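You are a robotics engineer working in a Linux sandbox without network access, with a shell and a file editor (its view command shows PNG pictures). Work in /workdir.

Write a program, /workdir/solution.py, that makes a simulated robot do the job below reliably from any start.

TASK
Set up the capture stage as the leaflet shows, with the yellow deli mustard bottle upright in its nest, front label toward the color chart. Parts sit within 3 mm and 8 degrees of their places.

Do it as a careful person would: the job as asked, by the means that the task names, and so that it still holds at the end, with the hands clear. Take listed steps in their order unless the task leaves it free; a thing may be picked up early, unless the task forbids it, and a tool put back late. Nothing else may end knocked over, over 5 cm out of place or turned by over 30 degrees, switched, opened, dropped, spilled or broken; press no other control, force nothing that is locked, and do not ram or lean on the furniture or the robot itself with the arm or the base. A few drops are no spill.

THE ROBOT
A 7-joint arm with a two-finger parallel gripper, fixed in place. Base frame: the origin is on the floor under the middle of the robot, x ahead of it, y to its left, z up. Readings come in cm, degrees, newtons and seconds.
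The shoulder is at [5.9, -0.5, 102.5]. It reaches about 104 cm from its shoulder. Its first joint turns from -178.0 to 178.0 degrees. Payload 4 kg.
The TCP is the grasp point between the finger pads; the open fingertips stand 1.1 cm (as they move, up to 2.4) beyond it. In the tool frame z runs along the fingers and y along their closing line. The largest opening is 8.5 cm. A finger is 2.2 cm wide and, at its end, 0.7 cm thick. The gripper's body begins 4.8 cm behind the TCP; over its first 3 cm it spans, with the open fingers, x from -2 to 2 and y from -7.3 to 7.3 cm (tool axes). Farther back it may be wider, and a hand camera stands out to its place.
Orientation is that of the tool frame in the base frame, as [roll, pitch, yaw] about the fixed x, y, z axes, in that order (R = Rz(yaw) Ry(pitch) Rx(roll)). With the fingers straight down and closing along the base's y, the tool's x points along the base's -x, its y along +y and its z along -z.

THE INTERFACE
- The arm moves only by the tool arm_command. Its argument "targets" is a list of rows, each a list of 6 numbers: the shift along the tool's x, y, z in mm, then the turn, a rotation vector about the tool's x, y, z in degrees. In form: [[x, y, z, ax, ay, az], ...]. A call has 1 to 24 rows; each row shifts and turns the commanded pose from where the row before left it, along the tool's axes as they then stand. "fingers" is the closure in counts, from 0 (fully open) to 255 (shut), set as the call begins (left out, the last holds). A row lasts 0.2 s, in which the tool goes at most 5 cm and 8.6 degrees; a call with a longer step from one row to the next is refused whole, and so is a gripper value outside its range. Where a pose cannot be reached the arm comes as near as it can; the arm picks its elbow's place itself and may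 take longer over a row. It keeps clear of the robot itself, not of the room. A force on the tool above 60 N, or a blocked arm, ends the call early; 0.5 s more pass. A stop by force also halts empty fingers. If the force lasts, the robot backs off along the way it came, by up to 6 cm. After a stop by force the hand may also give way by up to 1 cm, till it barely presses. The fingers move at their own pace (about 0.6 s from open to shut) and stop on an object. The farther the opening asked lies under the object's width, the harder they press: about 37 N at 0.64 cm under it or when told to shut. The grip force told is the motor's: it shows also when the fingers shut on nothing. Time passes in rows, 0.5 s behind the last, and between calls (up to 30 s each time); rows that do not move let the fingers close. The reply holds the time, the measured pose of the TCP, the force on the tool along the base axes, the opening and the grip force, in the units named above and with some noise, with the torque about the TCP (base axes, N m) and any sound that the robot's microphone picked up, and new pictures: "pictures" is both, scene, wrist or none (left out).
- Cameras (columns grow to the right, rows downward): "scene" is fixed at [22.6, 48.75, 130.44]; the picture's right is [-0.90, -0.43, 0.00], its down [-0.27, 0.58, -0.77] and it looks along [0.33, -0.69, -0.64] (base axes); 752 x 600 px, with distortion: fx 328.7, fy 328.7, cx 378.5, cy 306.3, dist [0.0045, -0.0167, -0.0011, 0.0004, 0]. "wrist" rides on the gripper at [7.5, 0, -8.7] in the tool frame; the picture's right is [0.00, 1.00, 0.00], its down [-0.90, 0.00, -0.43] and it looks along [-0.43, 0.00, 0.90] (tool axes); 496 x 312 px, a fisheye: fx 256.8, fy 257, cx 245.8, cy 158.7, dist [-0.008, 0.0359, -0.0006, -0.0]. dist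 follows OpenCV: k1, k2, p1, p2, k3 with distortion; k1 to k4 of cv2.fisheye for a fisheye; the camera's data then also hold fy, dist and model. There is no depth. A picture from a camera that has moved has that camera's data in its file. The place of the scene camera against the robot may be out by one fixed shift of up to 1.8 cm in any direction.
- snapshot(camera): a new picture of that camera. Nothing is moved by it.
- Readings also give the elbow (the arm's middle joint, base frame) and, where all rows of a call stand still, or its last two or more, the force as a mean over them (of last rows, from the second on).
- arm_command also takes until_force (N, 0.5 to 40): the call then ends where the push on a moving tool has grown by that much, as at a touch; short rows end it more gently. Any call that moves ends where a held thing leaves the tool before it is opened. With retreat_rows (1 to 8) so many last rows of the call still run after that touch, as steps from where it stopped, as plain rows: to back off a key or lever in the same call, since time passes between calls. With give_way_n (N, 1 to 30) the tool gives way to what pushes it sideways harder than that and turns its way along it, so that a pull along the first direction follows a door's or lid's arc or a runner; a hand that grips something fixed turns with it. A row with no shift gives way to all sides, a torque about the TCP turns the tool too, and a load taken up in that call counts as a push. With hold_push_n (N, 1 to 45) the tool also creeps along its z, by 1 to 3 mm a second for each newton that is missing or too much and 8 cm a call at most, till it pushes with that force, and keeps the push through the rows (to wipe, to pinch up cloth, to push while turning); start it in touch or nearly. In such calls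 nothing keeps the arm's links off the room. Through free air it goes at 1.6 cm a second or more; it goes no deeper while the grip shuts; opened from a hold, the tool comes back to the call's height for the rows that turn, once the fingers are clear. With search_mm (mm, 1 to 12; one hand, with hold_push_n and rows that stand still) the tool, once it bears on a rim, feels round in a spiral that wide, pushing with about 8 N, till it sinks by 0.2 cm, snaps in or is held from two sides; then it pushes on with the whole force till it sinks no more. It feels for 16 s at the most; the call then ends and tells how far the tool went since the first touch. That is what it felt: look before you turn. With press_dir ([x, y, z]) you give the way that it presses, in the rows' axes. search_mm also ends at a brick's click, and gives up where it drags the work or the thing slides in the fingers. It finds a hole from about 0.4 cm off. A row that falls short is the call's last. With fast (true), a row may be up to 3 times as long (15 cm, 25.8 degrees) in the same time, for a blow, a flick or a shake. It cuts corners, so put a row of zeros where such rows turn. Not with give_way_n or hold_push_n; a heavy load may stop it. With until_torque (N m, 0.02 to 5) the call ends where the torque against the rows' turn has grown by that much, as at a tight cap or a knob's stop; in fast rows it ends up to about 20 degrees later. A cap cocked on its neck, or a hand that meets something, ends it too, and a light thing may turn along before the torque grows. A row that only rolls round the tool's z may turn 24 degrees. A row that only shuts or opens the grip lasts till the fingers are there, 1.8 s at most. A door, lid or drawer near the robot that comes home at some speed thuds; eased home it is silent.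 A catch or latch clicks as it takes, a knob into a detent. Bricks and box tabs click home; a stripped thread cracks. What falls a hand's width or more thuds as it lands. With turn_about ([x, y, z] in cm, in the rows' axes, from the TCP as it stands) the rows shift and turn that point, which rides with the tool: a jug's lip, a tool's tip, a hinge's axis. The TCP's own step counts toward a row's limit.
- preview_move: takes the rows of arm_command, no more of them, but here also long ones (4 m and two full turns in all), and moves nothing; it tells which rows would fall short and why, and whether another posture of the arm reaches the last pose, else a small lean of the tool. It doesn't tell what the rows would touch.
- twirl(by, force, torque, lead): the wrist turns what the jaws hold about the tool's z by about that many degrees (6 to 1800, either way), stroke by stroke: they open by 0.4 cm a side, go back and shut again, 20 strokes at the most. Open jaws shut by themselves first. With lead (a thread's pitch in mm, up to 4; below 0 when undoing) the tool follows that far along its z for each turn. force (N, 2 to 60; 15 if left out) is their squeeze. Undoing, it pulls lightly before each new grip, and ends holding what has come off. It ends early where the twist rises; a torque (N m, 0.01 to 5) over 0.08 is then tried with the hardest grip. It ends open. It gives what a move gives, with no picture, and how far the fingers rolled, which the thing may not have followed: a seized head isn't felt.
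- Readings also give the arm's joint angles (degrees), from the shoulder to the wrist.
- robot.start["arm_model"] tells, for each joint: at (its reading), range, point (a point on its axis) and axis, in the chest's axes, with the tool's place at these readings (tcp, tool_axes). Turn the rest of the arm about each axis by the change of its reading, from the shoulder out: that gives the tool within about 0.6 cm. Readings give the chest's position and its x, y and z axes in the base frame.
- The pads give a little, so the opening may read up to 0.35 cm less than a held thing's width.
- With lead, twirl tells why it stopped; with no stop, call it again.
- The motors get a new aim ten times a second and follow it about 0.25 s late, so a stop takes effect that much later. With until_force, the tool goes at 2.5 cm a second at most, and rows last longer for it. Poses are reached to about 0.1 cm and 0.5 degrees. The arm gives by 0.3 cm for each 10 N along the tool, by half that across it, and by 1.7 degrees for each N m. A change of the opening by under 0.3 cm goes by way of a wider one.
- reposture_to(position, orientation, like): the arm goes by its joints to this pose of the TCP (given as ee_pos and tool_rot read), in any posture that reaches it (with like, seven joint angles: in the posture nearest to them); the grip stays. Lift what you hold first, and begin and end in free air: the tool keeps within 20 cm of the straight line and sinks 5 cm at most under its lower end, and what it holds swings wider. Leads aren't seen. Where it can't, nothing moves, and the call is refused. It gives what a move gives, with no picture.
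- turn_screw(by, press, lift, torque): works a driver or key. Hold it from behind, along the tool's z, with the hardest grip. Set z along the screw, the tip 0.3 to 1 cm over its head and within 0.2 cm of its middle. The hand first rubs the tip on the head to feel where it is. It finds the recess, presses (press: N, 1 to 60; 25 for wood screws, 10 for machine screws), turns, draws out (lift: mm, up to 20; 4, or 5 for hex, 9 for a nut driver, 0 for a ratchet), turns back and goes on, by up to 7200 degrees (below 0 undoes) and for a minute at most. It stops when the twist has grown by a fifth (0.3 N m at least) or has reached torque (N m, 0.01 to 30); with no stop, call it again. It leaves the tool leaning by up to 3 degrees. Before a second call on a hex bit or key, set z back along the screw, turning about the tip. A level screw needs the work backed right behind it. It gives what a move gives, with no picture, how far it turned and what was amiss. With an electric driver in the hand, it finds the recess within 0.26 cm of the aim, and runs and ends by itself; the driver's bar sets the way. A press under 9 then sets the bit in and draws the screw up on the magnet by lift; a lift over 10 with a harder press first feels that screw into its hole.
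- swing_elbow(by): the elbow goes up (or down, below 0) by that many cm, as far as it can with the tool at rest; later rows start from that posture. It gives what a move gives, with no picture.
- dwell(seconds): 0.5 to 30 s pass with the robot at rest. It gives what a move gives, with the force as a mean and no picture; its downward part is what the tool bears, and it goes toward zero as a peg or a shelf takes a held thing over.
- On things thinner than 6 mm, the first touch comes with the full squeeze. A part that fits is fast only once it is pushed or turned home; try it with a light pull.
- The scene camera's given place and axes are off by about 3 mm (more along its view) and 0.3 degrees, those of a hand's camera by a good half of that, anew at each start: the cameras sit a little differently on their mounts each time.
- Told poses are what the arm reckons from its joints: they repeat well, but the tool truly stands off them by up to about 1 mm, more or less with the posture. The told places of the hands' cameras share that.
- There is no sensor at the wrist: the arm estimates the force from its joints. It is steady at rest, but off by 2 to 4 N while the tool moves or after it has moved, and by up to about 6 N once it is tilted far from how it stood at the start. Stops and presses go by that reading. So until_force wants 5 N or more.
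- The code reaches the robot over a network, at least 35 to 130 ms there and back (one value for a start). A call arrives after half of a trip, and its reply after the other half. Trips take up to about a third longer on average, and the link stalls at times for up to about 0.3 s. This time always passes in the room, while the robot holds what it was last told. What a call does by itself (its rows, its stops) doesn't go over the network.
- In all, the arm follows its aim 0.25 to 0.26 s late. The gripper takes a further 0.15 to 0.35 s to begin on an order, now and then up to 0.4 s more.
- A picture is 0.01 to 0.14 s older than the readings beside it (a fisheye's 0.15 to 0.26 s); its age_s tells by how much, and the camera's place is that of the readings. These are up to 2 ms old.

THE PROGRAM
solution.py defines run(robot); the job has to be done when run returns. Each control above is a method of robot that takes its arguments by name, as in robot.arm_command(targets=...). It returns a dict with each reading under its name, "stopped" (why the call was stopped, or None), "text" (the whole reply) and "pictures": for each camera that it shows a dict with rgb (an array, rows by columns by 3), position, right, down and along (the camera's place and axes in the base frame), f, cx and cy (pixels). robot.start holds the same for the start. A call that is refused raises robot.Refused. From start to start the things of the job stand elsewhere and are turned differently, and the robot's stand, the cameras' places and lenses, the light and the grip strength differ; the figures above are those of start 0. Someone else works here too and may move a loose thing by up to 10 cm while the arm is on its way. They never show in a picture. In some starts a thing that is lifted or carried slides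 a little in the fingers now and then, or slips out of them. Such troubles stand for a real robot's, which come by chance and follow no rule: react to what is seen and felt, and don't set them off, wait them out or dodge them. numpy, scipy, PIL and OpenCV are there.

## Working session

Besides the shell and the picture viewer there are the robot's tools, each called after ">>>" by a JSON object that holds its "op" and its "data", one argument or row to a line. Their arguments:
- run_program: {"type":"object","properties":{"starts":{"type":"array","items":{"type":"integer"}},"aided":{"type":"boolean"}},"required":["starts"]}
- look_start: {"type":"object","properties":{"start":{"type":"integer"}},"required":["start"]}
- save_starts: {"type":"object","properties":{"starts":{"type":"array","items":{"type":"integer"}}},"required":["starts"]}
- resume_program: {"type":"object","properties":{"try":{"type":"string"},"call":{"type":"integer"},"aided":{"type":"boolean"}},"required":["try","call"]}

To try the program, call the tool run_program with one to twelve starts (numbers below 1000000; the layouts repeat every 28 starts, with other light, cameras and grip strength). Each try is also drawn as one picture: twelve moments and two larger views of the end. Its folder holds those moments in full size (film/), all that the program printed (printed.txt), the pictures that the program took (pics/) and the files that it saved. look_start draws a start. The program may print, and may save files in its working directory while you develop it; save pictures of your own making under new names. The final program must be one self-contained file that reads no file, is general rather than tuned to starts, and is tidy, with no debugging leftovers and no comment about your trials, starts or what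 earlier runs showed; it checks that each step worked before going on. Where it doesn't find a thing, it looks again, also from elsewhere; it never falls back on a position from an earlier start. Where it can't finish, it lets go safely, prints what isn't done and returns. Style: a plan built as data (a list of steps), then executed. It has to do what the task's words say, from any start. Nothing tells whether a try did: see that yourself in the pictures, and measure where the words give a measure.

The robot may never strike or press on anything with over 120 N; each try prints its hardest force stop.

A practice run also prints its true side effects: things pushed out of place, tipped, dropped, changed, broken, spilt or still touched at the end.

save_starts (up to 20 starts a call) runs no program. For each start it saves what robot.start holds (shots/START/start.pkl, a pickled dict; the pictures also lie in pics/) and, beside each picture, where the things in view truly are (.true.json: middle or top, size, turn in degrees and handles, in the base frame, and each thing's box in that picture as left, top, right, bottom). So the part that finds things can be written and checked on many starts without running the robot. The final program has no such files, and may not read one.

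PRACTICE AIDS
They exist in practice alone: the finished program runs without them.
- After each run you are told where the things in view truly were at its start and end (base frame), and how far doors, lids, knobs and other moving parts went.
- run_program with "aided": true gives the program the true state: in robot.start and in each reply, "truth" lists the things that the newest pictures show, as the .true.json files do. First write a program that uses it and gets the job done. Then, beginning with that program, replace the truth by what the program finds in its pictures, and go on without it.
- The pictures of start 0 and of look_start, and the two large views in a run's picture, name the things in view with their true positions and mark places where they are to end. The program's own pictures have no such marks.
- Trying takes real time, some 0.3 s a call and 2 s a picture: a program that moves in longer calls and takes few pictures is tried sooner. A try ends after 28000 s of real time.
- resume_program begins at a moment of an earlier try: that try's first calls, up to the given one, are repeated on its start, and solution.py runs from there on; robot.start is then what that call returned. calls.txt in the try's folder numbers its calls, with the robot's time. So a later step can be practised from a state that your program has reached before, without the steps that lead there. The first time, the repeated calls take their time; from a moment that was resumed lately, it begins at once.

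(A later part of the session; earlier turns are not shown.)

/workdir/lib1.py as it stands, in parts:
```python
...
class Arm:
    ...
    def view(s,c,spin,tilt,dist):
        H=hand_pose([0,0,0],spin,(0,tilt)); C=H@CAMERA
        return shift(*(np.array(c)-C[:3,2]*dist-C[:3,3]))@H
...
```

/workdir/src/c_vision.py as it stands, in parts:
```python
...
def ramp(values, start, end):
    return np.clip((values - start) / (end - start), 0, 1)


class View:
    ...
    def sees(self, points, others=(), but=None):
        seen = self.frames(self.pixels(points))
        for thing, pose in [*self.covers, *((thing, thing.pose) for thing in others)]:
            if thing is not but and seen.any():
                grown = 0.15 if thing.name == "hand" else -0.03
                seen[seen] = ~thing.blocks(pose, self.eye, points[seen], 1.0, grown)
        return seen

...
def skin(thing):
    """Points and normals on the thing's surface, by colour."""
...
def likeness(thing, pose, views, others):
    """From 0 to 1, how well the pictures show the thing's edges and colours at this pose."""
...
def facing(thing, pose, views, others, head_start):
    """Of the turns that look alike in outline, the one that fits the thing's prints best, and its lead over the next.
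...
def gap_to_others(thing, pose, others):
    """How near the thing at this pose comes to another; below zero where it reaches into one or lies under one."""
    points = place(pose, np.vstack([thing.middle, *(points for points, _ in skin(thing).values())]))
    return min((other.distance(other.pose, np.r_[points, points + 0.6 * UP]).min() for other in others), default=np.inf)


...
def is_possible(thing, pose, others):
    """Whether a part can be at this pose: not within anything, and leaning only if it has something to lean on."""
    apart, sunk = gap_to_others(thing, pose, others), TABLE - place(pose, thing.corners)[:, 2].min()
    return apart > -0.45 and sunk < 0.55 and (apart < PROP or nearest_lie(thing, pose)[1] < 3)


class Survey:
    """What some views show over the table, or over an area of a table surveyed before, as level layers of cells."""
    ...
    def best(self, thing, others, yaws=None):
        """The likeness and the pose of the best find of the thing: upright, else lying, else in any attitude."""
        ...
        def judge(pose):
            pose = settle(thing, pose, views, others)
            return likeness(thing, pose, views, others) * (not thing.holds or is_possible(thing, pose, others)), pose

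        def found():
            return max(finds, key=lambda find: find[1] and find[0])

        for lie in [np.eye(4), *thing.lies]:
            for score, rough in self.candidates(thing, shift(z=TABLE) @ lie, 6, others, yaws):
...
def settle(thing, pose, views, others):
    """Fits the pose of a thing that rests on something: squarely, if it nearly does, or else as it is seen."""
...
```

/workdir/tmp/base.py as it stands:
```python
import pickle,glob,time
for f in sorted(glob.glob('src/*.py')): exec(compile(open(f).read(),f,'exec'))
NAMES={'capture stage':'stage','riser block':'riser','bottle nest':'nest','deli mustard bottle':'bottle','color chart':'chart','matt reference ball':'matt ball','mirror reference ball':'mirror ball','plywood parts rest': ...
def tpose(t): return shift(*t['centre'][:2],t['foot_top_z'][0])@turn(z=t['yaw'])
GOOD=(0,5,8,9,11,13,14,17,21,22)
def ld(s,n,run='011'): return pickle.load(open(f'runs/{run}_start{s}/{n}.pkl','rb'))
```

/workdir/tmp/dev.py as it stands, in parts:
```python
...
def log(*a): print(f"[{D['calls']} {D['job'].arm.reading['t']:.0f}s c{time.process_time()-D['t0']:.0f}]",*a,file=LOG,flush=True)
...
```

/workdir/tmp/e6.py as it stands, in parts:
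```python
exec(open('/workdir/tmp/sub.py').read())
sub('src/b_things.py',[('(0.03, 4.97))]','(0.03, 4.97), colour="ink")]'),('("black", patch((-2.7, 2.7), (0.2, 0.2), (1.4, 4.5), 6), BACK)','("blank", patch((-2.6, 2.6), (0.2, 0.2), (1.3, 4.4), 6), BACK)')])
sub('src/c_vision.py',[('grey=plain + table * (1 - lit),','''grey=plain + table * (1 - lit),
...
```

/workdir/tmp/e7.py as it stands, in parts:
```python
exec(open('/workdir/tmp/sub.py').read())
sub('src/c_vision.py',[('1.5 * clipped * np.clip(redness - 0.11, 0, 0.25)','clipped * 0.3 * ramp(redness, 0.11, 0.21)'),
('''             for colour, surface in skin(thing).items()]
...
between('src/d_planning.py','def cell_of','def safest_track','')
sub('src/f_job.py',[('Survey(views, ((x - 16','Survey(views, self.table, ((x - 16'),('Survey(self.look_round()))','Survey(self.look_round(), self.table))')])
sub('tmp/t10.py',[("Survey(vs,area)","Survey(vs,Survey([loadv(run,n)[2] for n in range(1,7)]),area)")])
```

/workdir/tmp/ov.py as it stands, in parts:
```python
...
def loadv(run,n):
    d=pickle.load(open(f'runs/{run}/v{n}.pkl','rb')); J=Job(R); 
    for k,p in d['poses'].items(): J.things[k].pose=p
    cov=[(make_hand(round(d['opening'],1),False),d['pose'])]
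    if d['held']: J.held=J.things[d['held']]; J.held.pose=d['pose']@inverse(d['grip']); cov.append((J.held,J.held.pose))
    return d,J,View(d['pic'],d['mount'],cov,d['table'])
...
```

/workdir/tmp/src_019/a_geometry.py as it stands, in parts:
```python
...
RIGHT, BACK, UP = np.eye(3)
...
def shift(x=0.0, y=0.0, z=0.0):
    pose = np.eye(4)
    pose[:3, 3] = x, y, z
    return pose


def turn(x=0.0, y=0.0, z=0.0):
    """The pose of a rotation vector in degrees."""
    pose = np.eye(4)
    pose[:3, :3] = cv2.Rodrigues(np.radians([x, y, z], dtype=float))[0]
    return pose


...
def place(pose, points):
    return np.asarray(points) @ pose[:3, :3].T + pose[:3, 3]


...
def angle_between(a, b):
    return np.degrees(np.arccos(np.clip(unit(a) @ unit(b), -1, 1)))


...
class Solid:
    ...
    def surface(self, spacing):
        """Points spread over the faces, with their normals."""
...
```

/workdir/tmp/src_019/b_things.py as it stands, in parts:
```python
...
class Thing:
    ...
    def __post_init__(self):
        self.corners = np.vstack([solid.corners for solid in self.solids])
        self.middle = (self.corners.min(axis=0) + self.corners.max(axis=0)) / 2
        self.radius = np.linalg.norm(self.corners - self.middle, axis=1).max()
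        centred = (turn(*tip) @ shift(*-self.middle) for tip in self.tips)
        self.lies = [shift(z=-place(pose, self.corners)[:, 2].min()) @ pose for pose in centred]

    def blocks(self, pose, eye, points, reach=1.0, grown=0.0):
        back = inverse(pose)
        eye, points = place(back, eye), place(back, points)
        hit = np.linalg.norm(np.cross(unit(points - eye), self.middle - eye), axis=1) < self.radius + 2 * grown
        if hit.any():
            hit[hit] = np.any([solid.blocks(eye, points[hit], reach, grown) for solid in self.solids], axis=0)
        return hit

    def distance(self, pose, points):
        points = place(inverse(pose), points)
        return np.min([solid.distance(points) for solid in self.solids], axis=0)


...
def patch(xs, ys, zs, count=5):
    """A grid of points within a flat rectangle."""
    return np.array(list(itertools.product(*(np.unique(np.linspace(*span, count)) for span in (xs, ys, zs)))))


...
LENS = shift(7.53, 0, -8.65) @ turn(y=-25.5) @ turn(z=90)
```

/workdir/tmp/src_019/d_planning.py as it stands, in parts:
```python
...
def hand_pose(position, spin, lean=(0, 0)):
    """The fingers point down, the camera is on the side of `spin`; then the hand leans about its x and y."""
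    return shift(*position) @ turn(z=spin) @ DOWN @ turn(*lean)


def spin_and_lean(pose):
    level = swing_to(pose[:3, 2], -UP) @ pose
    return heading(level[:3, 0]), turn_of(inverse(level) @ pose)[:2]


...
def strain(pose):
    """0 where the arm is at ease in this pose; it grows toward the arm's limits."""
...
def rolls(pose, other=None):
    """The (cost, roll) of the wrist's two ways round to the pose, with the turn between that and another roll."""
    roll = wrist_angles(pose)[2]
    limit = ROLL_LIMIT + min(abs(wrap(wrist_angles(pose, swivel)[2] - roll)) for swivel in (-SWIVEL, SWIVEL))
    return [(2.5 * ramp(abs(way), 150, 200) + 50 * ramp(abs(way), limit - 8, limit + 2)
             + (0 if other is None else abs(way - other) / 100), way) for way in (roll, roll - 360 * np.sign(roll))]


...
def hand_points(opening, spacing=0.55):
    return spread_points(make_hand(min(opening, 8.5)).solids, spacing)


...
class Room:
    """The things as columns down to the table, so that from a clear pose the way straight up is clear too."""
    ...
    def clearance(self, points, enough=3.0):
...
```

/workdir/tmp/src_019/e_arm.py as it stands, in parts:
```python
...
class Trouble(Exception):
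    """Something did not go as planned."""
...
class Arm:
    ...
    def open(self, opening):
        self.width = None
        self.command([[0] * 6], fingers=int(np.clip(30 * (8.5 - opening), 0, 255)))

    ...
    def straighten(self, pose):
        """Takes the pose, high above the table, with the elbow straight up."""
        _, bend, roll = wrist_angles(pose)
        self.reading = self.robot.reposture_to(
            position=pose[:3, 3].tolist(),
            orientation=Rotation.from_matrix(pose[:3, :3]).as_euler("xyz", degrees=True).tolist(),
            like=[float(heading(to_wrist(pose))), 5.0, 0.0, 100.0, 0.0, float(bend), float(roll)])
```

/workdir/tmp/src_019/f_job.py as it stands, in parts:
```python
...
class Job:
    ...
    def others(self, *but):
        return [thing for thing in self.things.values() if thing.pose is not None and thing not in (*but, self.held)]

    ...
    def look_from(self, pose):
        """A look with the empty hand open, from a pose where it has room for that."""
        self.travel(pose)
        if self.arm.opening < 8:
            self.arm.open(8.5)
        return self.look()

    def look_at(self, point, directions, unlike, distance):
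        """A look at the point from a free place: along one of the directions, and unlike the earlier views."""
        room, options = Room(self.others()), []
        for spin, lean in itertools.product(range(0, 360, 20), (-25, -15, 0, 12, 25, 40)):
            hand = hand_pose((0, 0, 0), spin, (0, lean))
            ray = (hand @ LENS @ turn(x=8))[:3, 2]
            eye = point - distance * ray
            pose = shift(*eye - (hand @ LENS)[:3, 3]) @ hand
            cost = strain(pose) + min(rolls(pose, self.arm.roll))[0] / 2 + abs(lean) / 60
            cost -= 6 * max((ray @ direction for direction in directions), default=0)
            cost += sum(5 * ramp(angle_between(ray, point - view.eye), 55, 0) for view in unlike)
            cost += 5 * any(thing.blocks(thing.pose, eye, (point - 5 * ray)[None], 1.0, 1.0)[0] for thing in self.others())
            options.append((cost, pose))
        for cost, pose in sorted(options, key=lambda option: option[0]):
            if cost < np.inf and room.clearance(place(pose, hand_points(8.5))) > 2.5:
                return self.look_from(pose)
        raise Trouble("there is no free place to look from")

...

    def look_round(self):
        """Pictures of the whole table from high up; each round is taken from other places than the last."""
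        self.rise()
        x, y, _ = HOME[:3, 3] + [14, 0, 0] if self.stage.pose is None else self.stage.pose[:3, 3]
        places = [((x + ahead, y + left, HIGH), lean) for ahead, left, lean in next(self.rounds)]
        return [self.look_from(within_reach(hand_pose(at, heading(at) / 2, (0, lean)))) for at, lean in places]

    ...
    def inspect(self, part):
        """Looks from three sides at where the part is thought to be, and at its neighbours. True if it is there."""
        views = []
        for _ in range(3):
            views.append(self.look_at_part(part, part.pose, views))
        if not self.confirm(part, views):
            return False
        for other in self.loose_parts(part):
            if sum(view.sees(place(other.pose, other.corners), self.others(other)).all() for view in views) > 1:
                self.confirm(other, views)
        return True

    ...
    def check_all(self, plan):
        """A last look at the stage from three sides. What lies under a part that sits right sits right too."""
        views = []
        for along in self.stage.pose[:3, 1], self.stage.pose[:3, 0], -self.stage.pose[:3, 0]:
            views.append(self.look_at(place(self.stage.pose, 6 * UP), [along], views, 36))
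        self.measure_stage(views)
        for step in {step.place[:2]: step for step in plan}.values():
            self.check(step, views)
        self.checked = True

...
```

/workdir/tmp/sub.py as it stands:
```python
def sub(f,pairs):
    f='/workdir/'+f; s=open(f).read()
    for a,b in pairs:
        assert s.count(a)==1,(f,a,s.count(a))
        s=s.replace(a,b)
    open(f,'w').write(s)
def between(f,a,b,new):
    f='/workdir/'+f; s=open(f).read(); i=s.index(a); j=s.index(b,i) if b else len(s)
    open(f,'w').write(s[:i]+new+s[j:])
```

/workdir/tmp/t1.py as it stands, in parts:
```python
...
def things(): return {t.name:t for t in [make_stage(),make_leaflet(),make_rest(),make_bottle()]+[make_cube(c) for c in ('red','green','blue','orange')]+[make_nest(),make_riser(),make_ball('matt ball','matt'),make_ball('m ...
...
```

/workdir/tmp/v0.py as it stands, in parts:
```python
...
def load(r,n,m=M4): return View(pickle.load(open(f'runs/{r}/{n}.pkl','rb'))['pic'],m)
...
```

View /workdir/tmp/a.png

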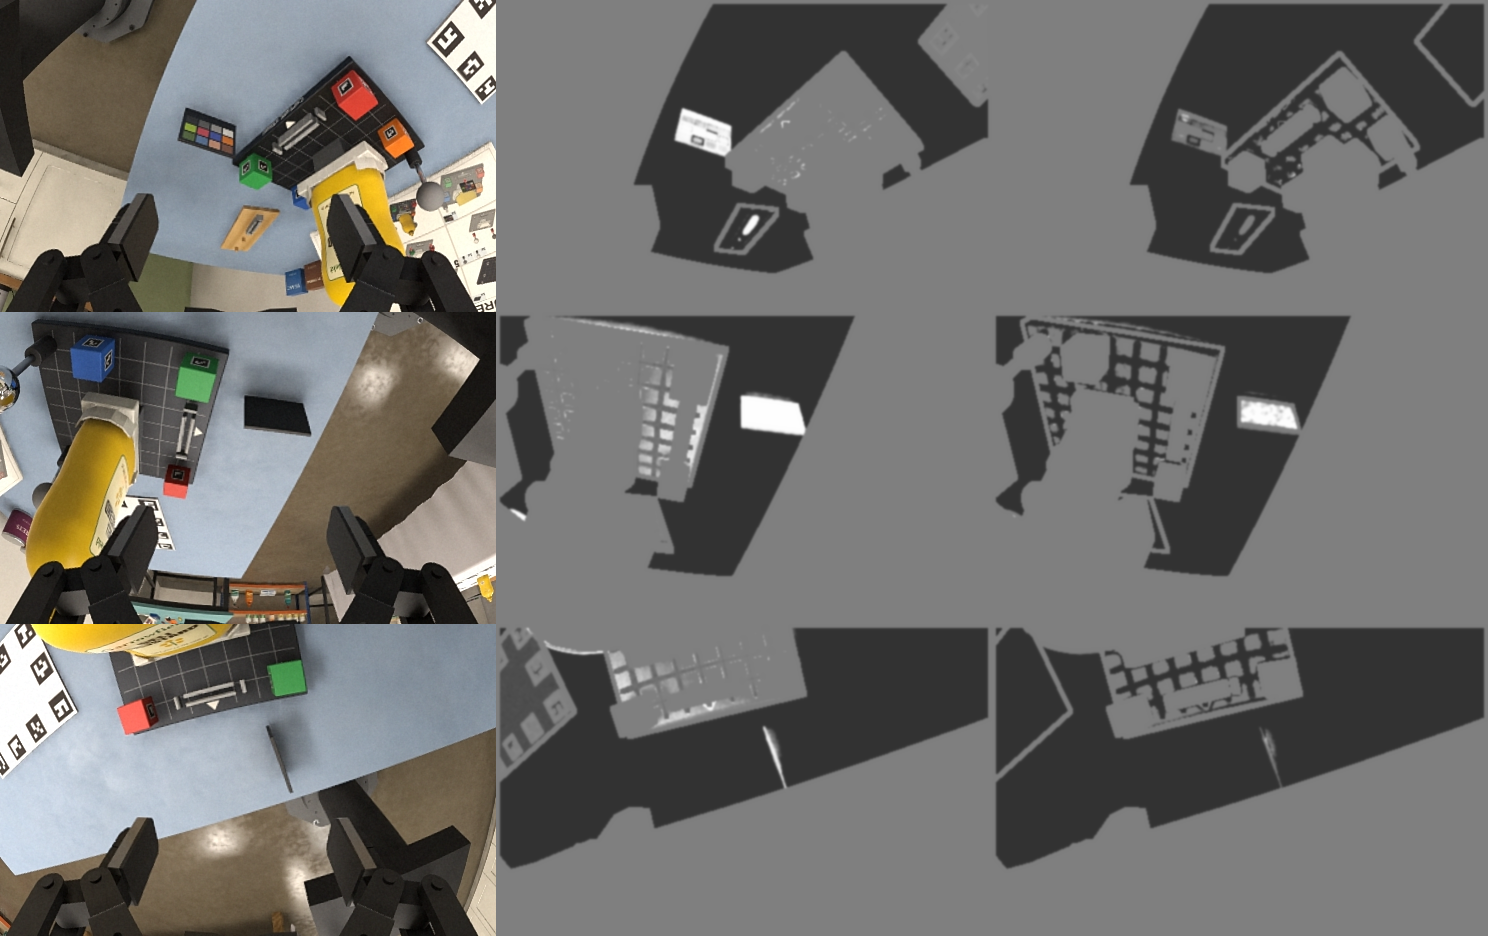

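```bash
cd /workdir && cat > tmp/t22.py <<'E'
# Survey.best on all inspect triples of the logs: part k/n
exec(open('tmp/ov.py').read().split("if __name__")[0])
import re
np.set_printoptions(suppress=True,precision=1,linewidth=200)
cases=[]
for f in sorted(sum((glob.glob(f'runs/{r}_start*/log.txt') for r in sys.argv[3:]),[])):
    run=f.split('/')[1]; L=open(f).read(); seen={}
    for m in re.finditer(r'>> inspect (.+)\n(?:.*straighten.*\n)?.*look (\d+) .*\n.*look (\d+) .*\n.*look (\d+) .*\n.*confirm .+? (True|False).*like ([\d.]+)',L):
        name=m.group(1); ns=m.groups()[1:4]
        try: T=[t for t in (pickle.load(open(f'runs/{run}/v{n}.pkl','rb'))['truth'].get(name) for n in ns) if t][-1]
        except IndexError: continue
        key=name,tuple(np.round(T['centre']))
        seen[key]=seen.get(key,0)+1
        if seen[key]<=2: cases.append((run,name,ns,T,m.group(5),m.group(6)))
for run,name,ns,T,ok,old in cases[int(sys.argv[1])::int(sys.argv[2])]:
    L=[loadv(run,n) for n in ns]; d,J,_=L[-1]; vs=[l[2] for l in L]; t=J.things[name]; x,y,_=place(t.pose,t.middle)
    if np.hypot(x-T['centre'][0],y-T['centre'][1])>14: continue
    t0=time.time(); like,p=Survey(vs,Survey([loadv(run,n)[2] for n in range(1,7)]),((x-16,x+16),(y-16,y+16))).best(t,J.others(t))
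    if p is not None and t.prints: p,lead=facing(t,p,vs,J.others(t),0)
    e=np.linalg.norm(place(p,t.middle)-T['centre']) if p is not None else 99; tilt=angle_between(p[:3,2],UP) if p is not None else 0
    print('BAD' if e>.45 or abs(tilt-T['tilt'])>7 or like<.5 else 'ok ',f"{run}:{name.split()[0]}:{','.join(ns)}:l was {ok} {old} now {like:.2f} err {e:.2f} tilt {tilt:.0f}/{T['tilt']} z {T['centre'][2]} {time.time()-t0:.0f}s",flush=True)
E
python3 tmp/t22.py 0 2 017 018 019 020 > tmp/o1.txt 2>&1 & python3 tmp/t22.py 1 2 017 018 019 020 > tmp/o2.txt 2>&1; wait; sort -k2 tmp/o1.txt tmp/o2.txt
```

```text
ok  017_start13:mirror:31,32,33:l was True 0.69 now 0.69 err 0.08 tilt 83/83 z 75.5 4s
ok  017_start13:orange:42,43,44:l was True 0.84 now 0.84 err 0.13 tilt 0/0 z 75.5 1s
ok  017_start16:bottle:80,81,82:l was True 0.85 now 0.84 err 0.07 tilt 0/0 z 83.7 1s
ok  017_start16:chart:109,110,111:l was True 0.81 now 0.74 err 0.04 tilt 0/0 z 77.4 1s
ok  017_start16:mirror:28,29,30:l was True 0.63 now 0.62 err 0.04 tilt 0/0 z 78.9 3s
ok  017_start16:mirror:32,33,34:l was True 0.65 now 0.65 err 0.07 tilt 0/0 z 78.9 4s
ok  017_start25:riser:17,18,19:l was True 0.84 now 0.84 err 0.17 tilt 0/0 z 77.4 1s
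ok  017_start7:mirror:23,24,25:l was True 0.74 now 0.74 err 0.24 tilt 0/0 z 78.9 1s
ok  018_start10:orange:31,32,33:l was True 0.71 now 0.71 err 0.02 tilt 90/90 z 75.5 1s
ok  018_start25:nest:22,23,24:l was True 0.76 now 0.76 err 0.05 tilt 0/0 z 75.5 1s
ok  018_start2:chart:47,48,49:l was False 0.07 now 0.72 err 0.24 tilt 5/0 z 77.4 11s
ok  018_start2:chart:56,57,58:l was True 0.63 now 0.73 err 0.25 tilt 5/0 z 77.4 10s
ok  018_start2:chart:61,62,63:l was True 0.75 now 0.75 err 0.13 tilt 111/111 z 75.1 13s
ok  019_start2:chart:1,2,3:l was True 0.67 now 0.67 err 0.14 tilt 111/111 z 75.1 14s
ok  019_start2:chart:20,21,22:l was True 0.73 now 0.75 err 0.11 tilt 180/180 z 76.5 3s
ok  019_start2:chart:23,24,25:l was True 0.72 now 0.74 err 0.10 tilt 180/180 z 76.5 3s
ok  020_start16:bottle:67,68,69:l was True 0.82 now 0.83 err 0.11 tilt 0/0 z 83.7 1s
ok  020_start16:matt:21,22,23:l was True 0.88 now 0.88 err 0.10 tilt 0/0 z 78.9 1s
ok  020_start24:mirror:26,27,28:l was False 0.10 now 0.76 err 0.15 tilt 42/41 z 78.9 6s
ok  020_start24:mirror:35,36,37:l was True 0.40 now 0.73 err 0.07 tilt 42/41 z 78.9 6s
ok  020_start26:blue:37,38,39:l was True 0.85 now 0.85 err 0.04 tilt 0/0 z 75.5 1s
ok  020_start27:nest:23,24,25:l was True 0.82 now 0.82 err 0.05 tilt 0/0 z 75.5 1s
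ok  020_start27:red:64,65,66:l was True 0.80 now 0.83 err 0.08 tilt 90/90 z 75.9 1s
ok  020_start29:chart:55,56,57:l was False 0.03 now 0.82 err 0.14 tilt 0/0 z 77.4 10s
ok  020_start29:chart:64,65,66:l was True 0.80 now 0.79 err 0.12 tilt 0/0 z 77.4 9s
ok  020_start29:chart:69,70,71:l was False 0.02 now 0.82 err 0.10 tilt 0/0 z 76.5 11s
ok  020_start2:orange:60,61,62:l was True 0.66 now 0.69 err 0.12 tilt 90/90 z 75.9 4s
ok  020_start31:green:62,63,64:l was True 0.81 now 0.81 err 0.04 tilt 90/90 z 75.5 1s
ok  020_start31:mirror:32,33,34:l was True 0.70 now 0.70 err 0.09 tilt 83/83 z 75.5 4s
ok  020_start34:nest:15,16,17:l was True 0.79 now 0.79 err 0.12 tilt 0/0 z 75.5 1s
BAD 017_start2:riser:44,45,46:l was False 0.10 now 0.30 err 0.94 tilt 0/16 z 76.6 12s
BAD 017_start2:riser:52,53,54:l was False 0.31 now 0.33 err 0.96 tilt 0/16 z 76.6 13s
BAD 018_start2:chart:67,68,69:l was True 0.81 now 0.81 err 0.12 tilt 69/111 z 75.1 14s
BAD 020_start13:orange:30,31,32:l was False 0.00 now 0.59 err 7.46 tilt 90/0 z 75.5 5s
BAD 020_start13:orange:39,40,41:l was False 0.00 now 0.50 err 7.52 tilt 0/0 z 75.5 7s
```

```bash
cd /workdir && python3 - <<'E'
exec(open('tmp/sub.py').read())
f='src/c_vision.py'
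sub(f,[("""            pose = settle(thing, pose, views, others)
            return likeness(thing, pose, views, others) * (not thing.holds or is_possible(thing, pose, others)), pose
""","""            pose = settle(thing, pose, views, others)
            like = likeness(thing, pose, views, others)
            if thing.holds:
                in_sight = max(view.sees(place(pose, thing.probes), others).mean() for view in views)
                like *= ramp(in_sight, 0.3, 0.6) * is_possible(thing, pose, others)
            return like, pose
"""),
("""    points = place(pose, np.vstack([thing.middle, *(points for points, _ in skin(thing).values())]))
""","""    points = place(pose, np.vstack([thing.middle, *(points for points, _ in skin(thing).values())]))
"""),
])
sub('src/b_things.py',[("""        centred = (turn(*tip)""","""        self.probes = np.vstack([0.8 * solid.surface(self.radius / 2)[0] + 0.2 * solid.middle for solid in self.solids])
        centred = (turn(*tip)""")])
between('src/f_job.py','    def look_at(self','    def look_round(','''    def look_at(self, points, directions, unlike, distance):
        """A free look at the points: along one of the directions, and unlike the earlier views."""
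        room, centre, options = Room(self.others()), points.mean(axis=0), []
        for spin, lean, aside, farther in itertools.product(range(0, 360, 20), (-25, -15, 0, 12, 25, 40), (0, -25, 25), (1, 1.35)):
            hand = hand_pose((0, 0, 0), spin, (0, lean))
            ray = (hand @ LENS @ turn(x=8) @ turn(y=aside))[:3, 2]
            pose = shift(*centre - farther * distance * ray - (hand @ LENS)[:3, 3]) @ hand
            cost = strain(pose) + abs(lean) / 60 + abs(aside) / 12 + 6 * (farther - 1)
            if cost < np.inf:
                cost += min(rolls(pose, self.arm.roll))[0] / 2 - 6 * max((ray @ direction for direction in directions), default=0)
                cost += sum(5 * ramp(angle_between(ray, centre - view.eye), 55, 0) for view in unlike)
                options.append((cost, pose))
        screens = [thing for thing in self.others() if thing.distance(thing.pose, points).mean() > 0]
        least, best = np.inf, None
        for cost, pose in sorted(options, key=lambda option: option[0]):
            if cost < least:
                eye = (pose @ LENS)[:3, 3]
                cost += 16 * np.any([thing.blocks(thing.pose, eye, points) for thing in screens], axis=0).mean()
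                if cost < least and room.clearance(place(pose, hand_points(8.5))) > 2.5:
                    least, best = cost, pose
        if best is None:
            raise Trouble("there is no free place to look from")
        return self.look_from(best)

    def look_at_part(self, part, pose, unlike):
        """A look at the part, if it is at this pose, and at its prints."""
        directions = [-pose[:3, :3] @ normal for _, _, normal in part.prints]
        return self.look_at(part, pose, directions, unlike, 27)

''')
sub('src/f_job.py',[("""    def look_at(self, points, directions, unlike, distance):
        \"\"\"A free look at the points: along one of the directions, and unlike the earlier views.\"\"\"
        room, centre, options = Room(self.others()), points.mean(axis=0), []
""","""    def look_at(self, points, screens, directions, unlike, distance):
        \"\"\"A look at the points, past the things that may screen them: along one of the directions, and unlike earlier views.\"\"\"
        room, centre, options = Room(self.others()), points.mean(axis=0), []
"""),
("""        screens = [thing for thing in self.others() if thing.distance(thing.pose, points).mean() > 0]
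""",""),
("""        return self.look_at(part, pose, directions, unlike, 27)""","""        return self.look_at(place(pose, part.probes), self.others(part), directions, unlike, 27)"""),
("""views.append(self.look_at(place(self.stage.pose, 6 * UP), [along], views, 36))""","""views.append(self.look_at(points, self.others(self.stage, *self.seated), [along], views, 36))"""),
("""        views = []
        for along in self.stage""","""        views, points = [], place(self.stage.pose, patch((-8, 8), (-8, 8), (6, 6), 3))
        for along in self.stage"""),
])
E
cat > tmp/t23.py <<'E'
exec(open('tmp/ov.py').read().split("if __name__")[0])
np.set_printoptions(suppress=True,precision=1,linewidth=200)
d,J,v=loadv(sys.argv[1],sys.argv[2]); t=[x for k,x in J.things.items() if k.startswith(sys.argv[3])][0]
print({k:len(x.probes) for k,x in J.things.items()})
class A: roll=0
J.arm=A
class V:
    def __init__(s,p): s.eye=(p@LENS)[:3,3]; print(p[:3,3],spin_and_lean(p),'hidden',np.any([o.blocks(o.pose,s.eye,place(t.pose,t.probes)) for o in J.others(t)],axis=0).mean(),'strain',strain(p))
J.look_from=V; vs=[]
for _ in range(3): t0=time.time(); vs.append(J.look_at_part(t,t.pose,vs)); print(time.time()-t0)
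E
python3 tmp/t23.py 020_start13 29 orange; python3 tmp/t10.py 020_start13:orange:30,31,32:l
```

```text
{'stage': 62, 'leaflet': 27, 'marker board': 15, 'parts rest': 10, 'bottle': 25, 'chart': 17, 'red cube': 32, 'green cube': 32, 'blue cube': 32, 'orange cube': 32, 'nest': 57, 'riser': 29, 'matt ball': 15, 'mirror ball': 15}
[ 69.3  34.7 100.8] (np.float64(20.000000000000004), array([-0., 25.])) hidden 0.0 strain 0.0
0.16164541244506836
[79.2 24.6 88.9] (np.float64(39.99999999999999), array([-0., 25.])) hidden 0.0 strain 0.0
0.15644073486328125
[67.2 48.8 86.8] (np.float64(2.5538733271655794e-15), array([-0., 40.])) hidden 0.0 strain 0.0
0.15101289749145508
020_start13:orange:30,31,32:l like 0.00 lead 0.00 False ([76.9, 37.4, 75.5], -90.0, 0) 3.4s
```

```bash
cd /workdir && show(){ awk -F'[[ ]' -v a=$2 -v b=$3 '$2>=a && $2<=b' runs/$1/log.txt | cut -c1-230; }; show 020_start16 118 137; echo; show 020_start31 100 137; echo; show 020_start27 165 222
```

```text
[118 210s c20] look 28 [65.47 25.38 89.05] J [ 16  55 -18  50  15  77 118] op 4.64
[118 210s c20] SITS matt ball True [0.05 0.  ] like 0.84 err [-0.02 -0.14  0.01] yaw 0.0 tilt 0.0/0
[118 210s c21] MOVE mirror ball True cost 0.0 w 3.8 roll 127 spin 105->133 lean [-0. -0.]->[ 0. -0.] [ 46.04 -16.15  74.  ] -> [64.9   9.77 75.39]
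[124 219s c21] look 29 [ 46.04 -16.12  87.73] J [-27  28  -7 104   5  48 122] op 5.44
[124 219s c21] confirm mirror ball True [ 46.04 -16.13  74.  ] like 0.49 lead 0.00 err [ 0.04 -0.03  0.02] yaw 0.0 tilt 0.0/0
[126 222s c21]   feel True [ 0.07  0.01 -0.09] [ 0.12 -0.07  0.2 ] F [0.3, -2.8, 1.3]
[127 223s c21]   feel True [-0.02 -0.01  0.08] [ 0.12 -0.07  0.2 ] F [-0.6, -0.9, 2.5]
[129 226s c21]   closed 3.78 36.4
[131 228s c21] look 30 [ 45.99 -16.17  84.94] J [-28  31  -8 106   5  44 122] op 3.78
[131 228s c22]   grip True votes 0.81/79 in tool [0.01 0.03 3.9 ] err [ 0.03 -0.05  0.04] yaw 0.0 tilt 0.2/0
[131 228s c22]   way 29 top 88.5 swing 28 strain 0.0 roll 127->124
[134 236s c22] look 31 [65.01  9.64 88.58] J [  3  48 -13  65  10  69 118] op 3.68
[134 236s c22]   grip True votes 0.82/48 in tool [-2.62 -0.    5.12] err [ 2.29 -1.35  0.35] yaw 0.0 tilt 41.1/16
[134 236s c22]   stage [57.11 17.83 73.99] -91.82
[134 236s c22] EXC in grasp_at Trouble('it sits in the fingers so that it cannot be put there') t: 236.4 | ee_pos: [65.01, 9.64, 88.58] | tool_rot: [179.9, -0.3, 133.1] | wrist_force: [0.5, -0.4, 1.6] | mean force: [0.22, -0.32, 1
[134 236s c22] >> put_away 
[134 236s c23] >> set_down 
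[134 236s c23]   way 11 top 88.6 swing -58 strain 1.2 roll 124->112
[136 241s c23] look 32 [ 71.68 -11.39  86.47] J [-34  67 -22  43 -21  79 105] op 3.68
[136 241s c23]   grip True votes 0.83/47 in tool [-2.93  0.09  5.19] err [ 0.28 -2.44 -1.67] yaw 0.0 tilt 0.8/48

[105 183s c21] look 25 [ 45.75 -27.45  87.74] J [-44  34 -15  93  10  53 131] op 5.49
[105 183s c21] confirm mirror ball True [ 45.76 -27.44  74.  ] like 0.51 lead 0.00 err [0.06 0.06 0.02] yaw 0.0 tilt 0.0/0
[107 187s c21]   feel True [ 0.05  0.   -0.03] [-0.05  0.19  0.3 ] F [-2.4, -0.2, 1.8]
[108 188s c21]   feel True [0.01 0.03 0.01] [ 0.17 -0.26 -0.2 ] F [-2.3, -2.0, -0.4]
[110 191s c21]   closed 3.75 32.3
[112 193s c21] look 26 [ 45.73 -27.5   84.92] J [-44  37 -14  95  10  49 131] op 3.75
[112 193s c21]   grip True votes 0.86/78 in tool [-0.01  0.01  3.84] err [ 0.06  0.   -0.02] yaw 0.0 tilt 0.1/0
[112 193s c21]   way 32 top 88.5 swing 36 strain 1.6 roll 140->137
[116 203s c21] look 27 [65.9   4.93 88.35] J [ -5  49 -19  64  15  69 128] op 3.72
[116 203s c22]   grip True votes 0.72/46 in tool [-3.72  0.09  5.15] err [ 1.86 -1.07  0.29] yaw 0.0 tilt 40.3/7
[116 203s c22]   stage [57.2  11.89 73.99] -83.65
[116 203s c22] EXC in grasp_at Trouble('it sits in the fingers so that it cannot be put there') t: 203.2 | ee_pos: [65.9, 4.93, 88.35] | tool_rot: [179.6, -0.3, 141.4] | wrist_force: [0.8, 1.6, -1.5] | mean force: [0.83, 1.71, -1.
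[116 203s c22] >> put_away 
[116 203s c22] >> set_down 
[116 203s c22]   way 16 top 88.3 swing -97 strain 1.8 roll 137->95
[118 208s c22] look 28 [ 77.57 -12.29  87.32] J [-35  59 -25  61 -22  49  82] op 3.6
[118 208s c23]   grip True votes 0.87/45 in tool [-4.23 -0.    6.13] err [-0.88 -1.26 -2.09] yaw 0.0 tilt 0.6/37
[120 212s c23]   feel True [-0.04 -0.07  0.08] [ 0.03  0.12 -0.06] F [-2.8, 0.8, 0.1]
[124 217s c23] look 29 [ 77.34 -12.57  91.14] J [-36  57 -25  59 -22  53  80] op 5.37
[124 217s c23] confirm mirror ball True [81.72 -3.38 74.96] like 0.64 lead 0.00 err [-0.01  0.04  0.03] yaw 0.0 tilt 83.3/83
[124 217s c23] MOVE mirror ball False cost 5.2 w 3.8 roll 115 spin 55->120 lean [-0.   47.21]->[ -0.   -36.09] [81.72 -3.38 74.96] -> [ 78. -12.  74.]
[128 221s c23] look 30 [ 76.73 -10.26  81.5 ] J [-39  69 -31  58 -23  51  96] op 5.37
[128 221s c23] confirm mirror ball True [81.77 -3.38 74.96] like 0.82 lead 0.00 err [0.04 0.04 0.03] yaw 0.0 tilt 83.3/83
[130 224s c23]   feel True [ 0.05 -0.02 -0.01] [0.03 0.06 0.22] F [-1.4, 0.2, -1.3]
[131 226s c23]   feel True [-0.06  0.05 -0.08] [-0.04 -0.39 -0.32] F [-0.8, 0.5, 1.0]
[133 228s c23]   closed 3.75 32.8
[135 231s c23] look 31 [ 76.82 -10.22  78.6 ] J [-39  72 -32  58 -22  49  99] op 3.75
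[135 231s c23]   grip True votes 0.85/160 in tool [1.89 0.06 3.22] err [0.1  0.01 0.02] yaw 0.0 tilt 83.3/83
[135 231s c23] >> set_down 
[135 231s c23]   way 16 top 84.6 swing 66 strain 2.0 roll 114->92
[136 235s c23] EXC in command Trouble('it slipped out of the grip') t: 234.6 | ee_pos: [77.92, -11.7, 84.49] | tool_rot: [-179.9, 34.0, 119.7] | wrist_force: [0.5, -1.1, 2.0] | torque: [0.36, 0.3, -0.2] | opening: 0.0 | grip_force
[136 235s c23] >> lower_and_release 

[166 290s c28] look 40 [61.37  8.36 89.23] J [ -6  45 -29  75  22  66 126] op 4.64
[166 290s c28] SITS mirror ball True [0.06 0.  ] like 0.56 err [0.09 0.03 0.  ] yaw 0.0 tilt 0.0/0
[166 290s c34] MOVE orange cube True cost 10.5 w 3.0 roll -79 spin 4->-89 lean [-0. 32.]->[-0. 32.] [53.   63.31 74.  ] -> [55.32 23.87 75.39]
[171 305s c34] look 41 [50.86 63.12 82.87] J [ 73  67  25  44   6  55 -64] op 4.64
[171 305s c34] confirm orange cube True [52.92 63.24 74.  ] like 0.82 lead 0.67 err [ 0.02 -0.06  0.  ] yaw 0.3 tilt 0.0/0
[173 308s c34]   feel True [-0.02  0.03  0.01] [-0.01  0.2  -0.37] F [-2.1, -0.7, 1.0]
[174 309s c34]   feel True [-0.01 -0.05 -0.04] [-0.02  0.2   0.13] F [-1.9, -0.1, 0.4]
[176 312s c34]   closed 3.0 41.7
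[178 314s c34] look 42 [50.77 63.07 80.02] J [ 73  69  25  45   6  52 -66] op 3.0
[178 314s c34]   grip True votes 1.00/58 in tool [0.73 0.05 3.07] err [ 0.1  -0.01  0.09] yaw -0.1 tilt 2.7/0
[178 314s c35]   way 24 top 90.8 swing -93 strain 0.8 roll -77->-136
[182 324s c42] look 43 [55.33 26.03 82.79] J [  57   63   42   60  -12   80 -115] op 3.0
[182 324s c42]   grip True votes 1.00/55 in tool [0.61 0.04 3.29] err [-0.06 -0.1   0.01] yaw -0.0 tilt 0.3/7
[182 324s c42]   stage [53.29 16.04 73.99] -89.35
[184 333s c42] look 44 [55.22 25.92 81.55] J [  57   64   42   60  -12   79 -115] op 3.0
[184 333s c42]   grip True votes 1.00/54 in tool [0.59 0.   3.29] err [ 0.04 -0.09  0.06] yaw -0.3 tilt 0.4/7
[184 333s c42]   stage [53.33 16.04 73.99] -89.39
[186 336s c42]   feel True [ 0.   -0.03  0.02] [ 0.03 -0.39  0.09] F [0.4, 1.0, 0.1]
[187 337s c42] STOP stopped in row 5: the force on the tool changed by as much as was asked; the commanded pose now lies on the row's line, as far along as the tool got [55.26 25.94 80.82] [0.0, 0.3, 0.9]
[187 337s c42]   feel False [ 0.04 -0.01  1.48] [0.03 0.14 0.  ] F [0.0, 0.3, 0.9]
[189 339s c42] look 45 [55.15 25.96 81.54] J [  57   64   42   61  -12   79 -115] op 3.0
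[189 339s c42]   grip True votes 0.99/56 in tool [0.59 0.01 3.29] err [-0.04 -0.12  0.03] yaw -0.5 tilt 0.1/8
[189 339s c42]   stage [53.32 16.05 73.98] -89.33
[191 342s c42]   feel True [0.07 0.03 0.  ] [-0.37 -0.03  0.44] F [-1.1, 0.6, 0.5]
[192 343s c42] STOP stopped in row 5: the force on the tool changed by as much as was asked; the commanded pose now lies on the row's line, as far along as the tool got [55.29 25.98 80.82] [-1.2, 1.3, 1.5]
[192 343s c42]   feel False [0.08 0.02 1.48] [ 0.04 -0.12 -0.21] F [-1.2, 1.3, 1.5]
[194 345s c42] look 46 [55.21 25.99 81.57] J [  57   64   42   61  -12   79 -115] op 3.0
[194 345s c42]   grip True votes 1.00/55 in tool [0.62 0.03 3.29] err [-0.07 -0.13  0.08] yaw -0.0 tilt 0.1/8
[194 345s c43]   stage [53.3  16.04 73.98] -89.34
[196 347s c43]   feel True [ 0.03 -0.01  0.  ] [ 0.1   0.01 -0.18] F [-0.6, 0.0, 1.4]
[197 349s c43] STOP stopped in row 5: the force on the tool changed by as much as was asked; the commanded pose now lies on the row's line, as far along as the tool got [55.46 26.   80.78] [0.1, -0.2, 1.4]
[197 349s c43]   feel False [0.08 0.01 1.46] [-0.7   0.    0.22] F [0.1, -0.2, 1.4]
[199 351s c43] look 47 [55.32 25.97 81.54] J [  56   64   42   61  -12   78 -115] op 3.0
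[199 351s c43]   grip True votes 1.00/56 in tool [0.64 0.06 3.29] err [-0.   -0.16  0.05] yaw -0.3 tilt 0.4/8
[199 351s c43]   stage [53.29 16.04 73.98] -89.35
[201 353s c43]   feel True [-0.01 -0.04  0.03] [-0.12 -0.03 -0.36] F [-1.5, 1.4, 0.1]
[202 354s c43] STOP stopped in row 4: the force on the tool changed by as much as was asked; the commanded pose now lies on the row's line, as far along as the tool got [55.34 26.15 80.83] [-1.4, 1.1, 1.9]
[202 354s c43]   feel False [ 0.02 -0.01  1.52] [-0.12 -0.03 -0.46] F [-1.4, 1.1, 1.9]
[204 356s c43] look 48 [55.31 26.13 81.52] J [  57   64   42   60  -12   79 -116] op 3.0
[204 356s c43]   grip True votes 1.00/55 in tool [0.61 0.03 3.29] err [-0.08 -0.1   0.04] yaw -0.0 tilt 0.2/7
[204 356s c43]   stage [53.31 16.03 73.98] -89.35
[206 359s c43]   feel True [ 0.01 -0.01  0.06] [ 0.45  0.02 -0.14] F [-1.2, 0.1, -0.9]
[207 360s c43] STOP stopped in row 5: the force on the tool changed by as much as was asked; the commanded pose now lies on the row's line, as far along as the tool got [55.18 26.16 80.83] [-1.5, -0.3, 0.3]
[207 360s c43]   feel False [0.05 0.03 1.51] [-0.05 -0.07 -0.19] F [-1.5, -0.3, 0.3]
[209 362s c43] look 49 [55.15 26.11 81.48] J [  57   64   42   60  -12   79 -116] op 3.0
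[209 362s c43]   grip True votes 1.00/55 in tool [0.62 0.05 3.29] err [-0.06 -0.12 -0.  ] yaw -0.3 tilt 0.1/8
[209 362s c43]   stage [53.3  16.03 73.98] -89.34
[211 365s c43]   feel True [-0.04  0.05  0.03] [ 0.29  0.2  -0.26] F [-1.0, 0.4, 0.5]
[212 366s c43] STOP stopped in row 5: the force on the tool changed by as much as was asked; the commanded pose now lies on the row's line, as far along as the tool got [55.05 25.98 80.82] [-0.8, -0.1, 0.6]
[212 366s c43]   feel False [ 0.  -0.   1.5] [ 0.19  0.37 -0.26] F [-0.8, -0.1, 0.6]
[214 368s c43] look 50 [55.03 25.95 81.54] J [  57   64   41   61  -12   78 -116] op 3.0
[214 368s c43]   grip True votes 1.00/55 in tool [0.62 0.08 3.29] err [ 0.   -0.17  0.05] yaw -0.2 tilt 0.3/8
[214 368s c43]   stage [53.29 16.01 73.98] -89.35
[216 370s c43]   feel True [ 0.07 -0.02 -0.  ] [ 0.28 -0.2  -0.34] F [-0.5, 0.2, -0.2]
[217 373s c43]   feel True [-0.   -0.05  0.36] [-0.62 -0.03 -0.04] F [0.5, -2.5, 6.1]
[221 378s c43] look 51 [55.16 25.73 84.35] J [  57   62   42   60  -10   82 -115] op 3.76
[221 378s c43] SITS orange cube True [0.06 0.13] like 0.84 err [ 0.    0.03 -0.02] yaw -0.4 tilt 0.0/0
[221 378s c46] MOVE blue cube True cost 6.8 w 3.0 roll 150 spin 137->91 lean [ 0. 40.]->[ 0. 40.] [37.8  29.13 74.  ] -> [55.38  8.23 75.38]
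```

```bash
cd /workdir && ls && wc -l src/*.py && cat build.sh
```

```text
__pycache__
build.sh
ex1.py
lib0.py
lib1.py
pics
runs
shots
solution.py
src
start0
tmp
  156 src/a_geometry.py
  208 src/b_things.py
  507 src/c_vision.py
  256 src/d_planning.py
   96 src/e_arm.py
  587 src/f_job.py
 1810 total
#!/bin/bash
cd /workdir; cat src/*.py > solution.py; [ "$1" = dev ] && cat tmp/dev.py >> solution.py; [ -n "$2" ] && echo "$2" >> solution.py; python3 -m py_compile solution.py
```

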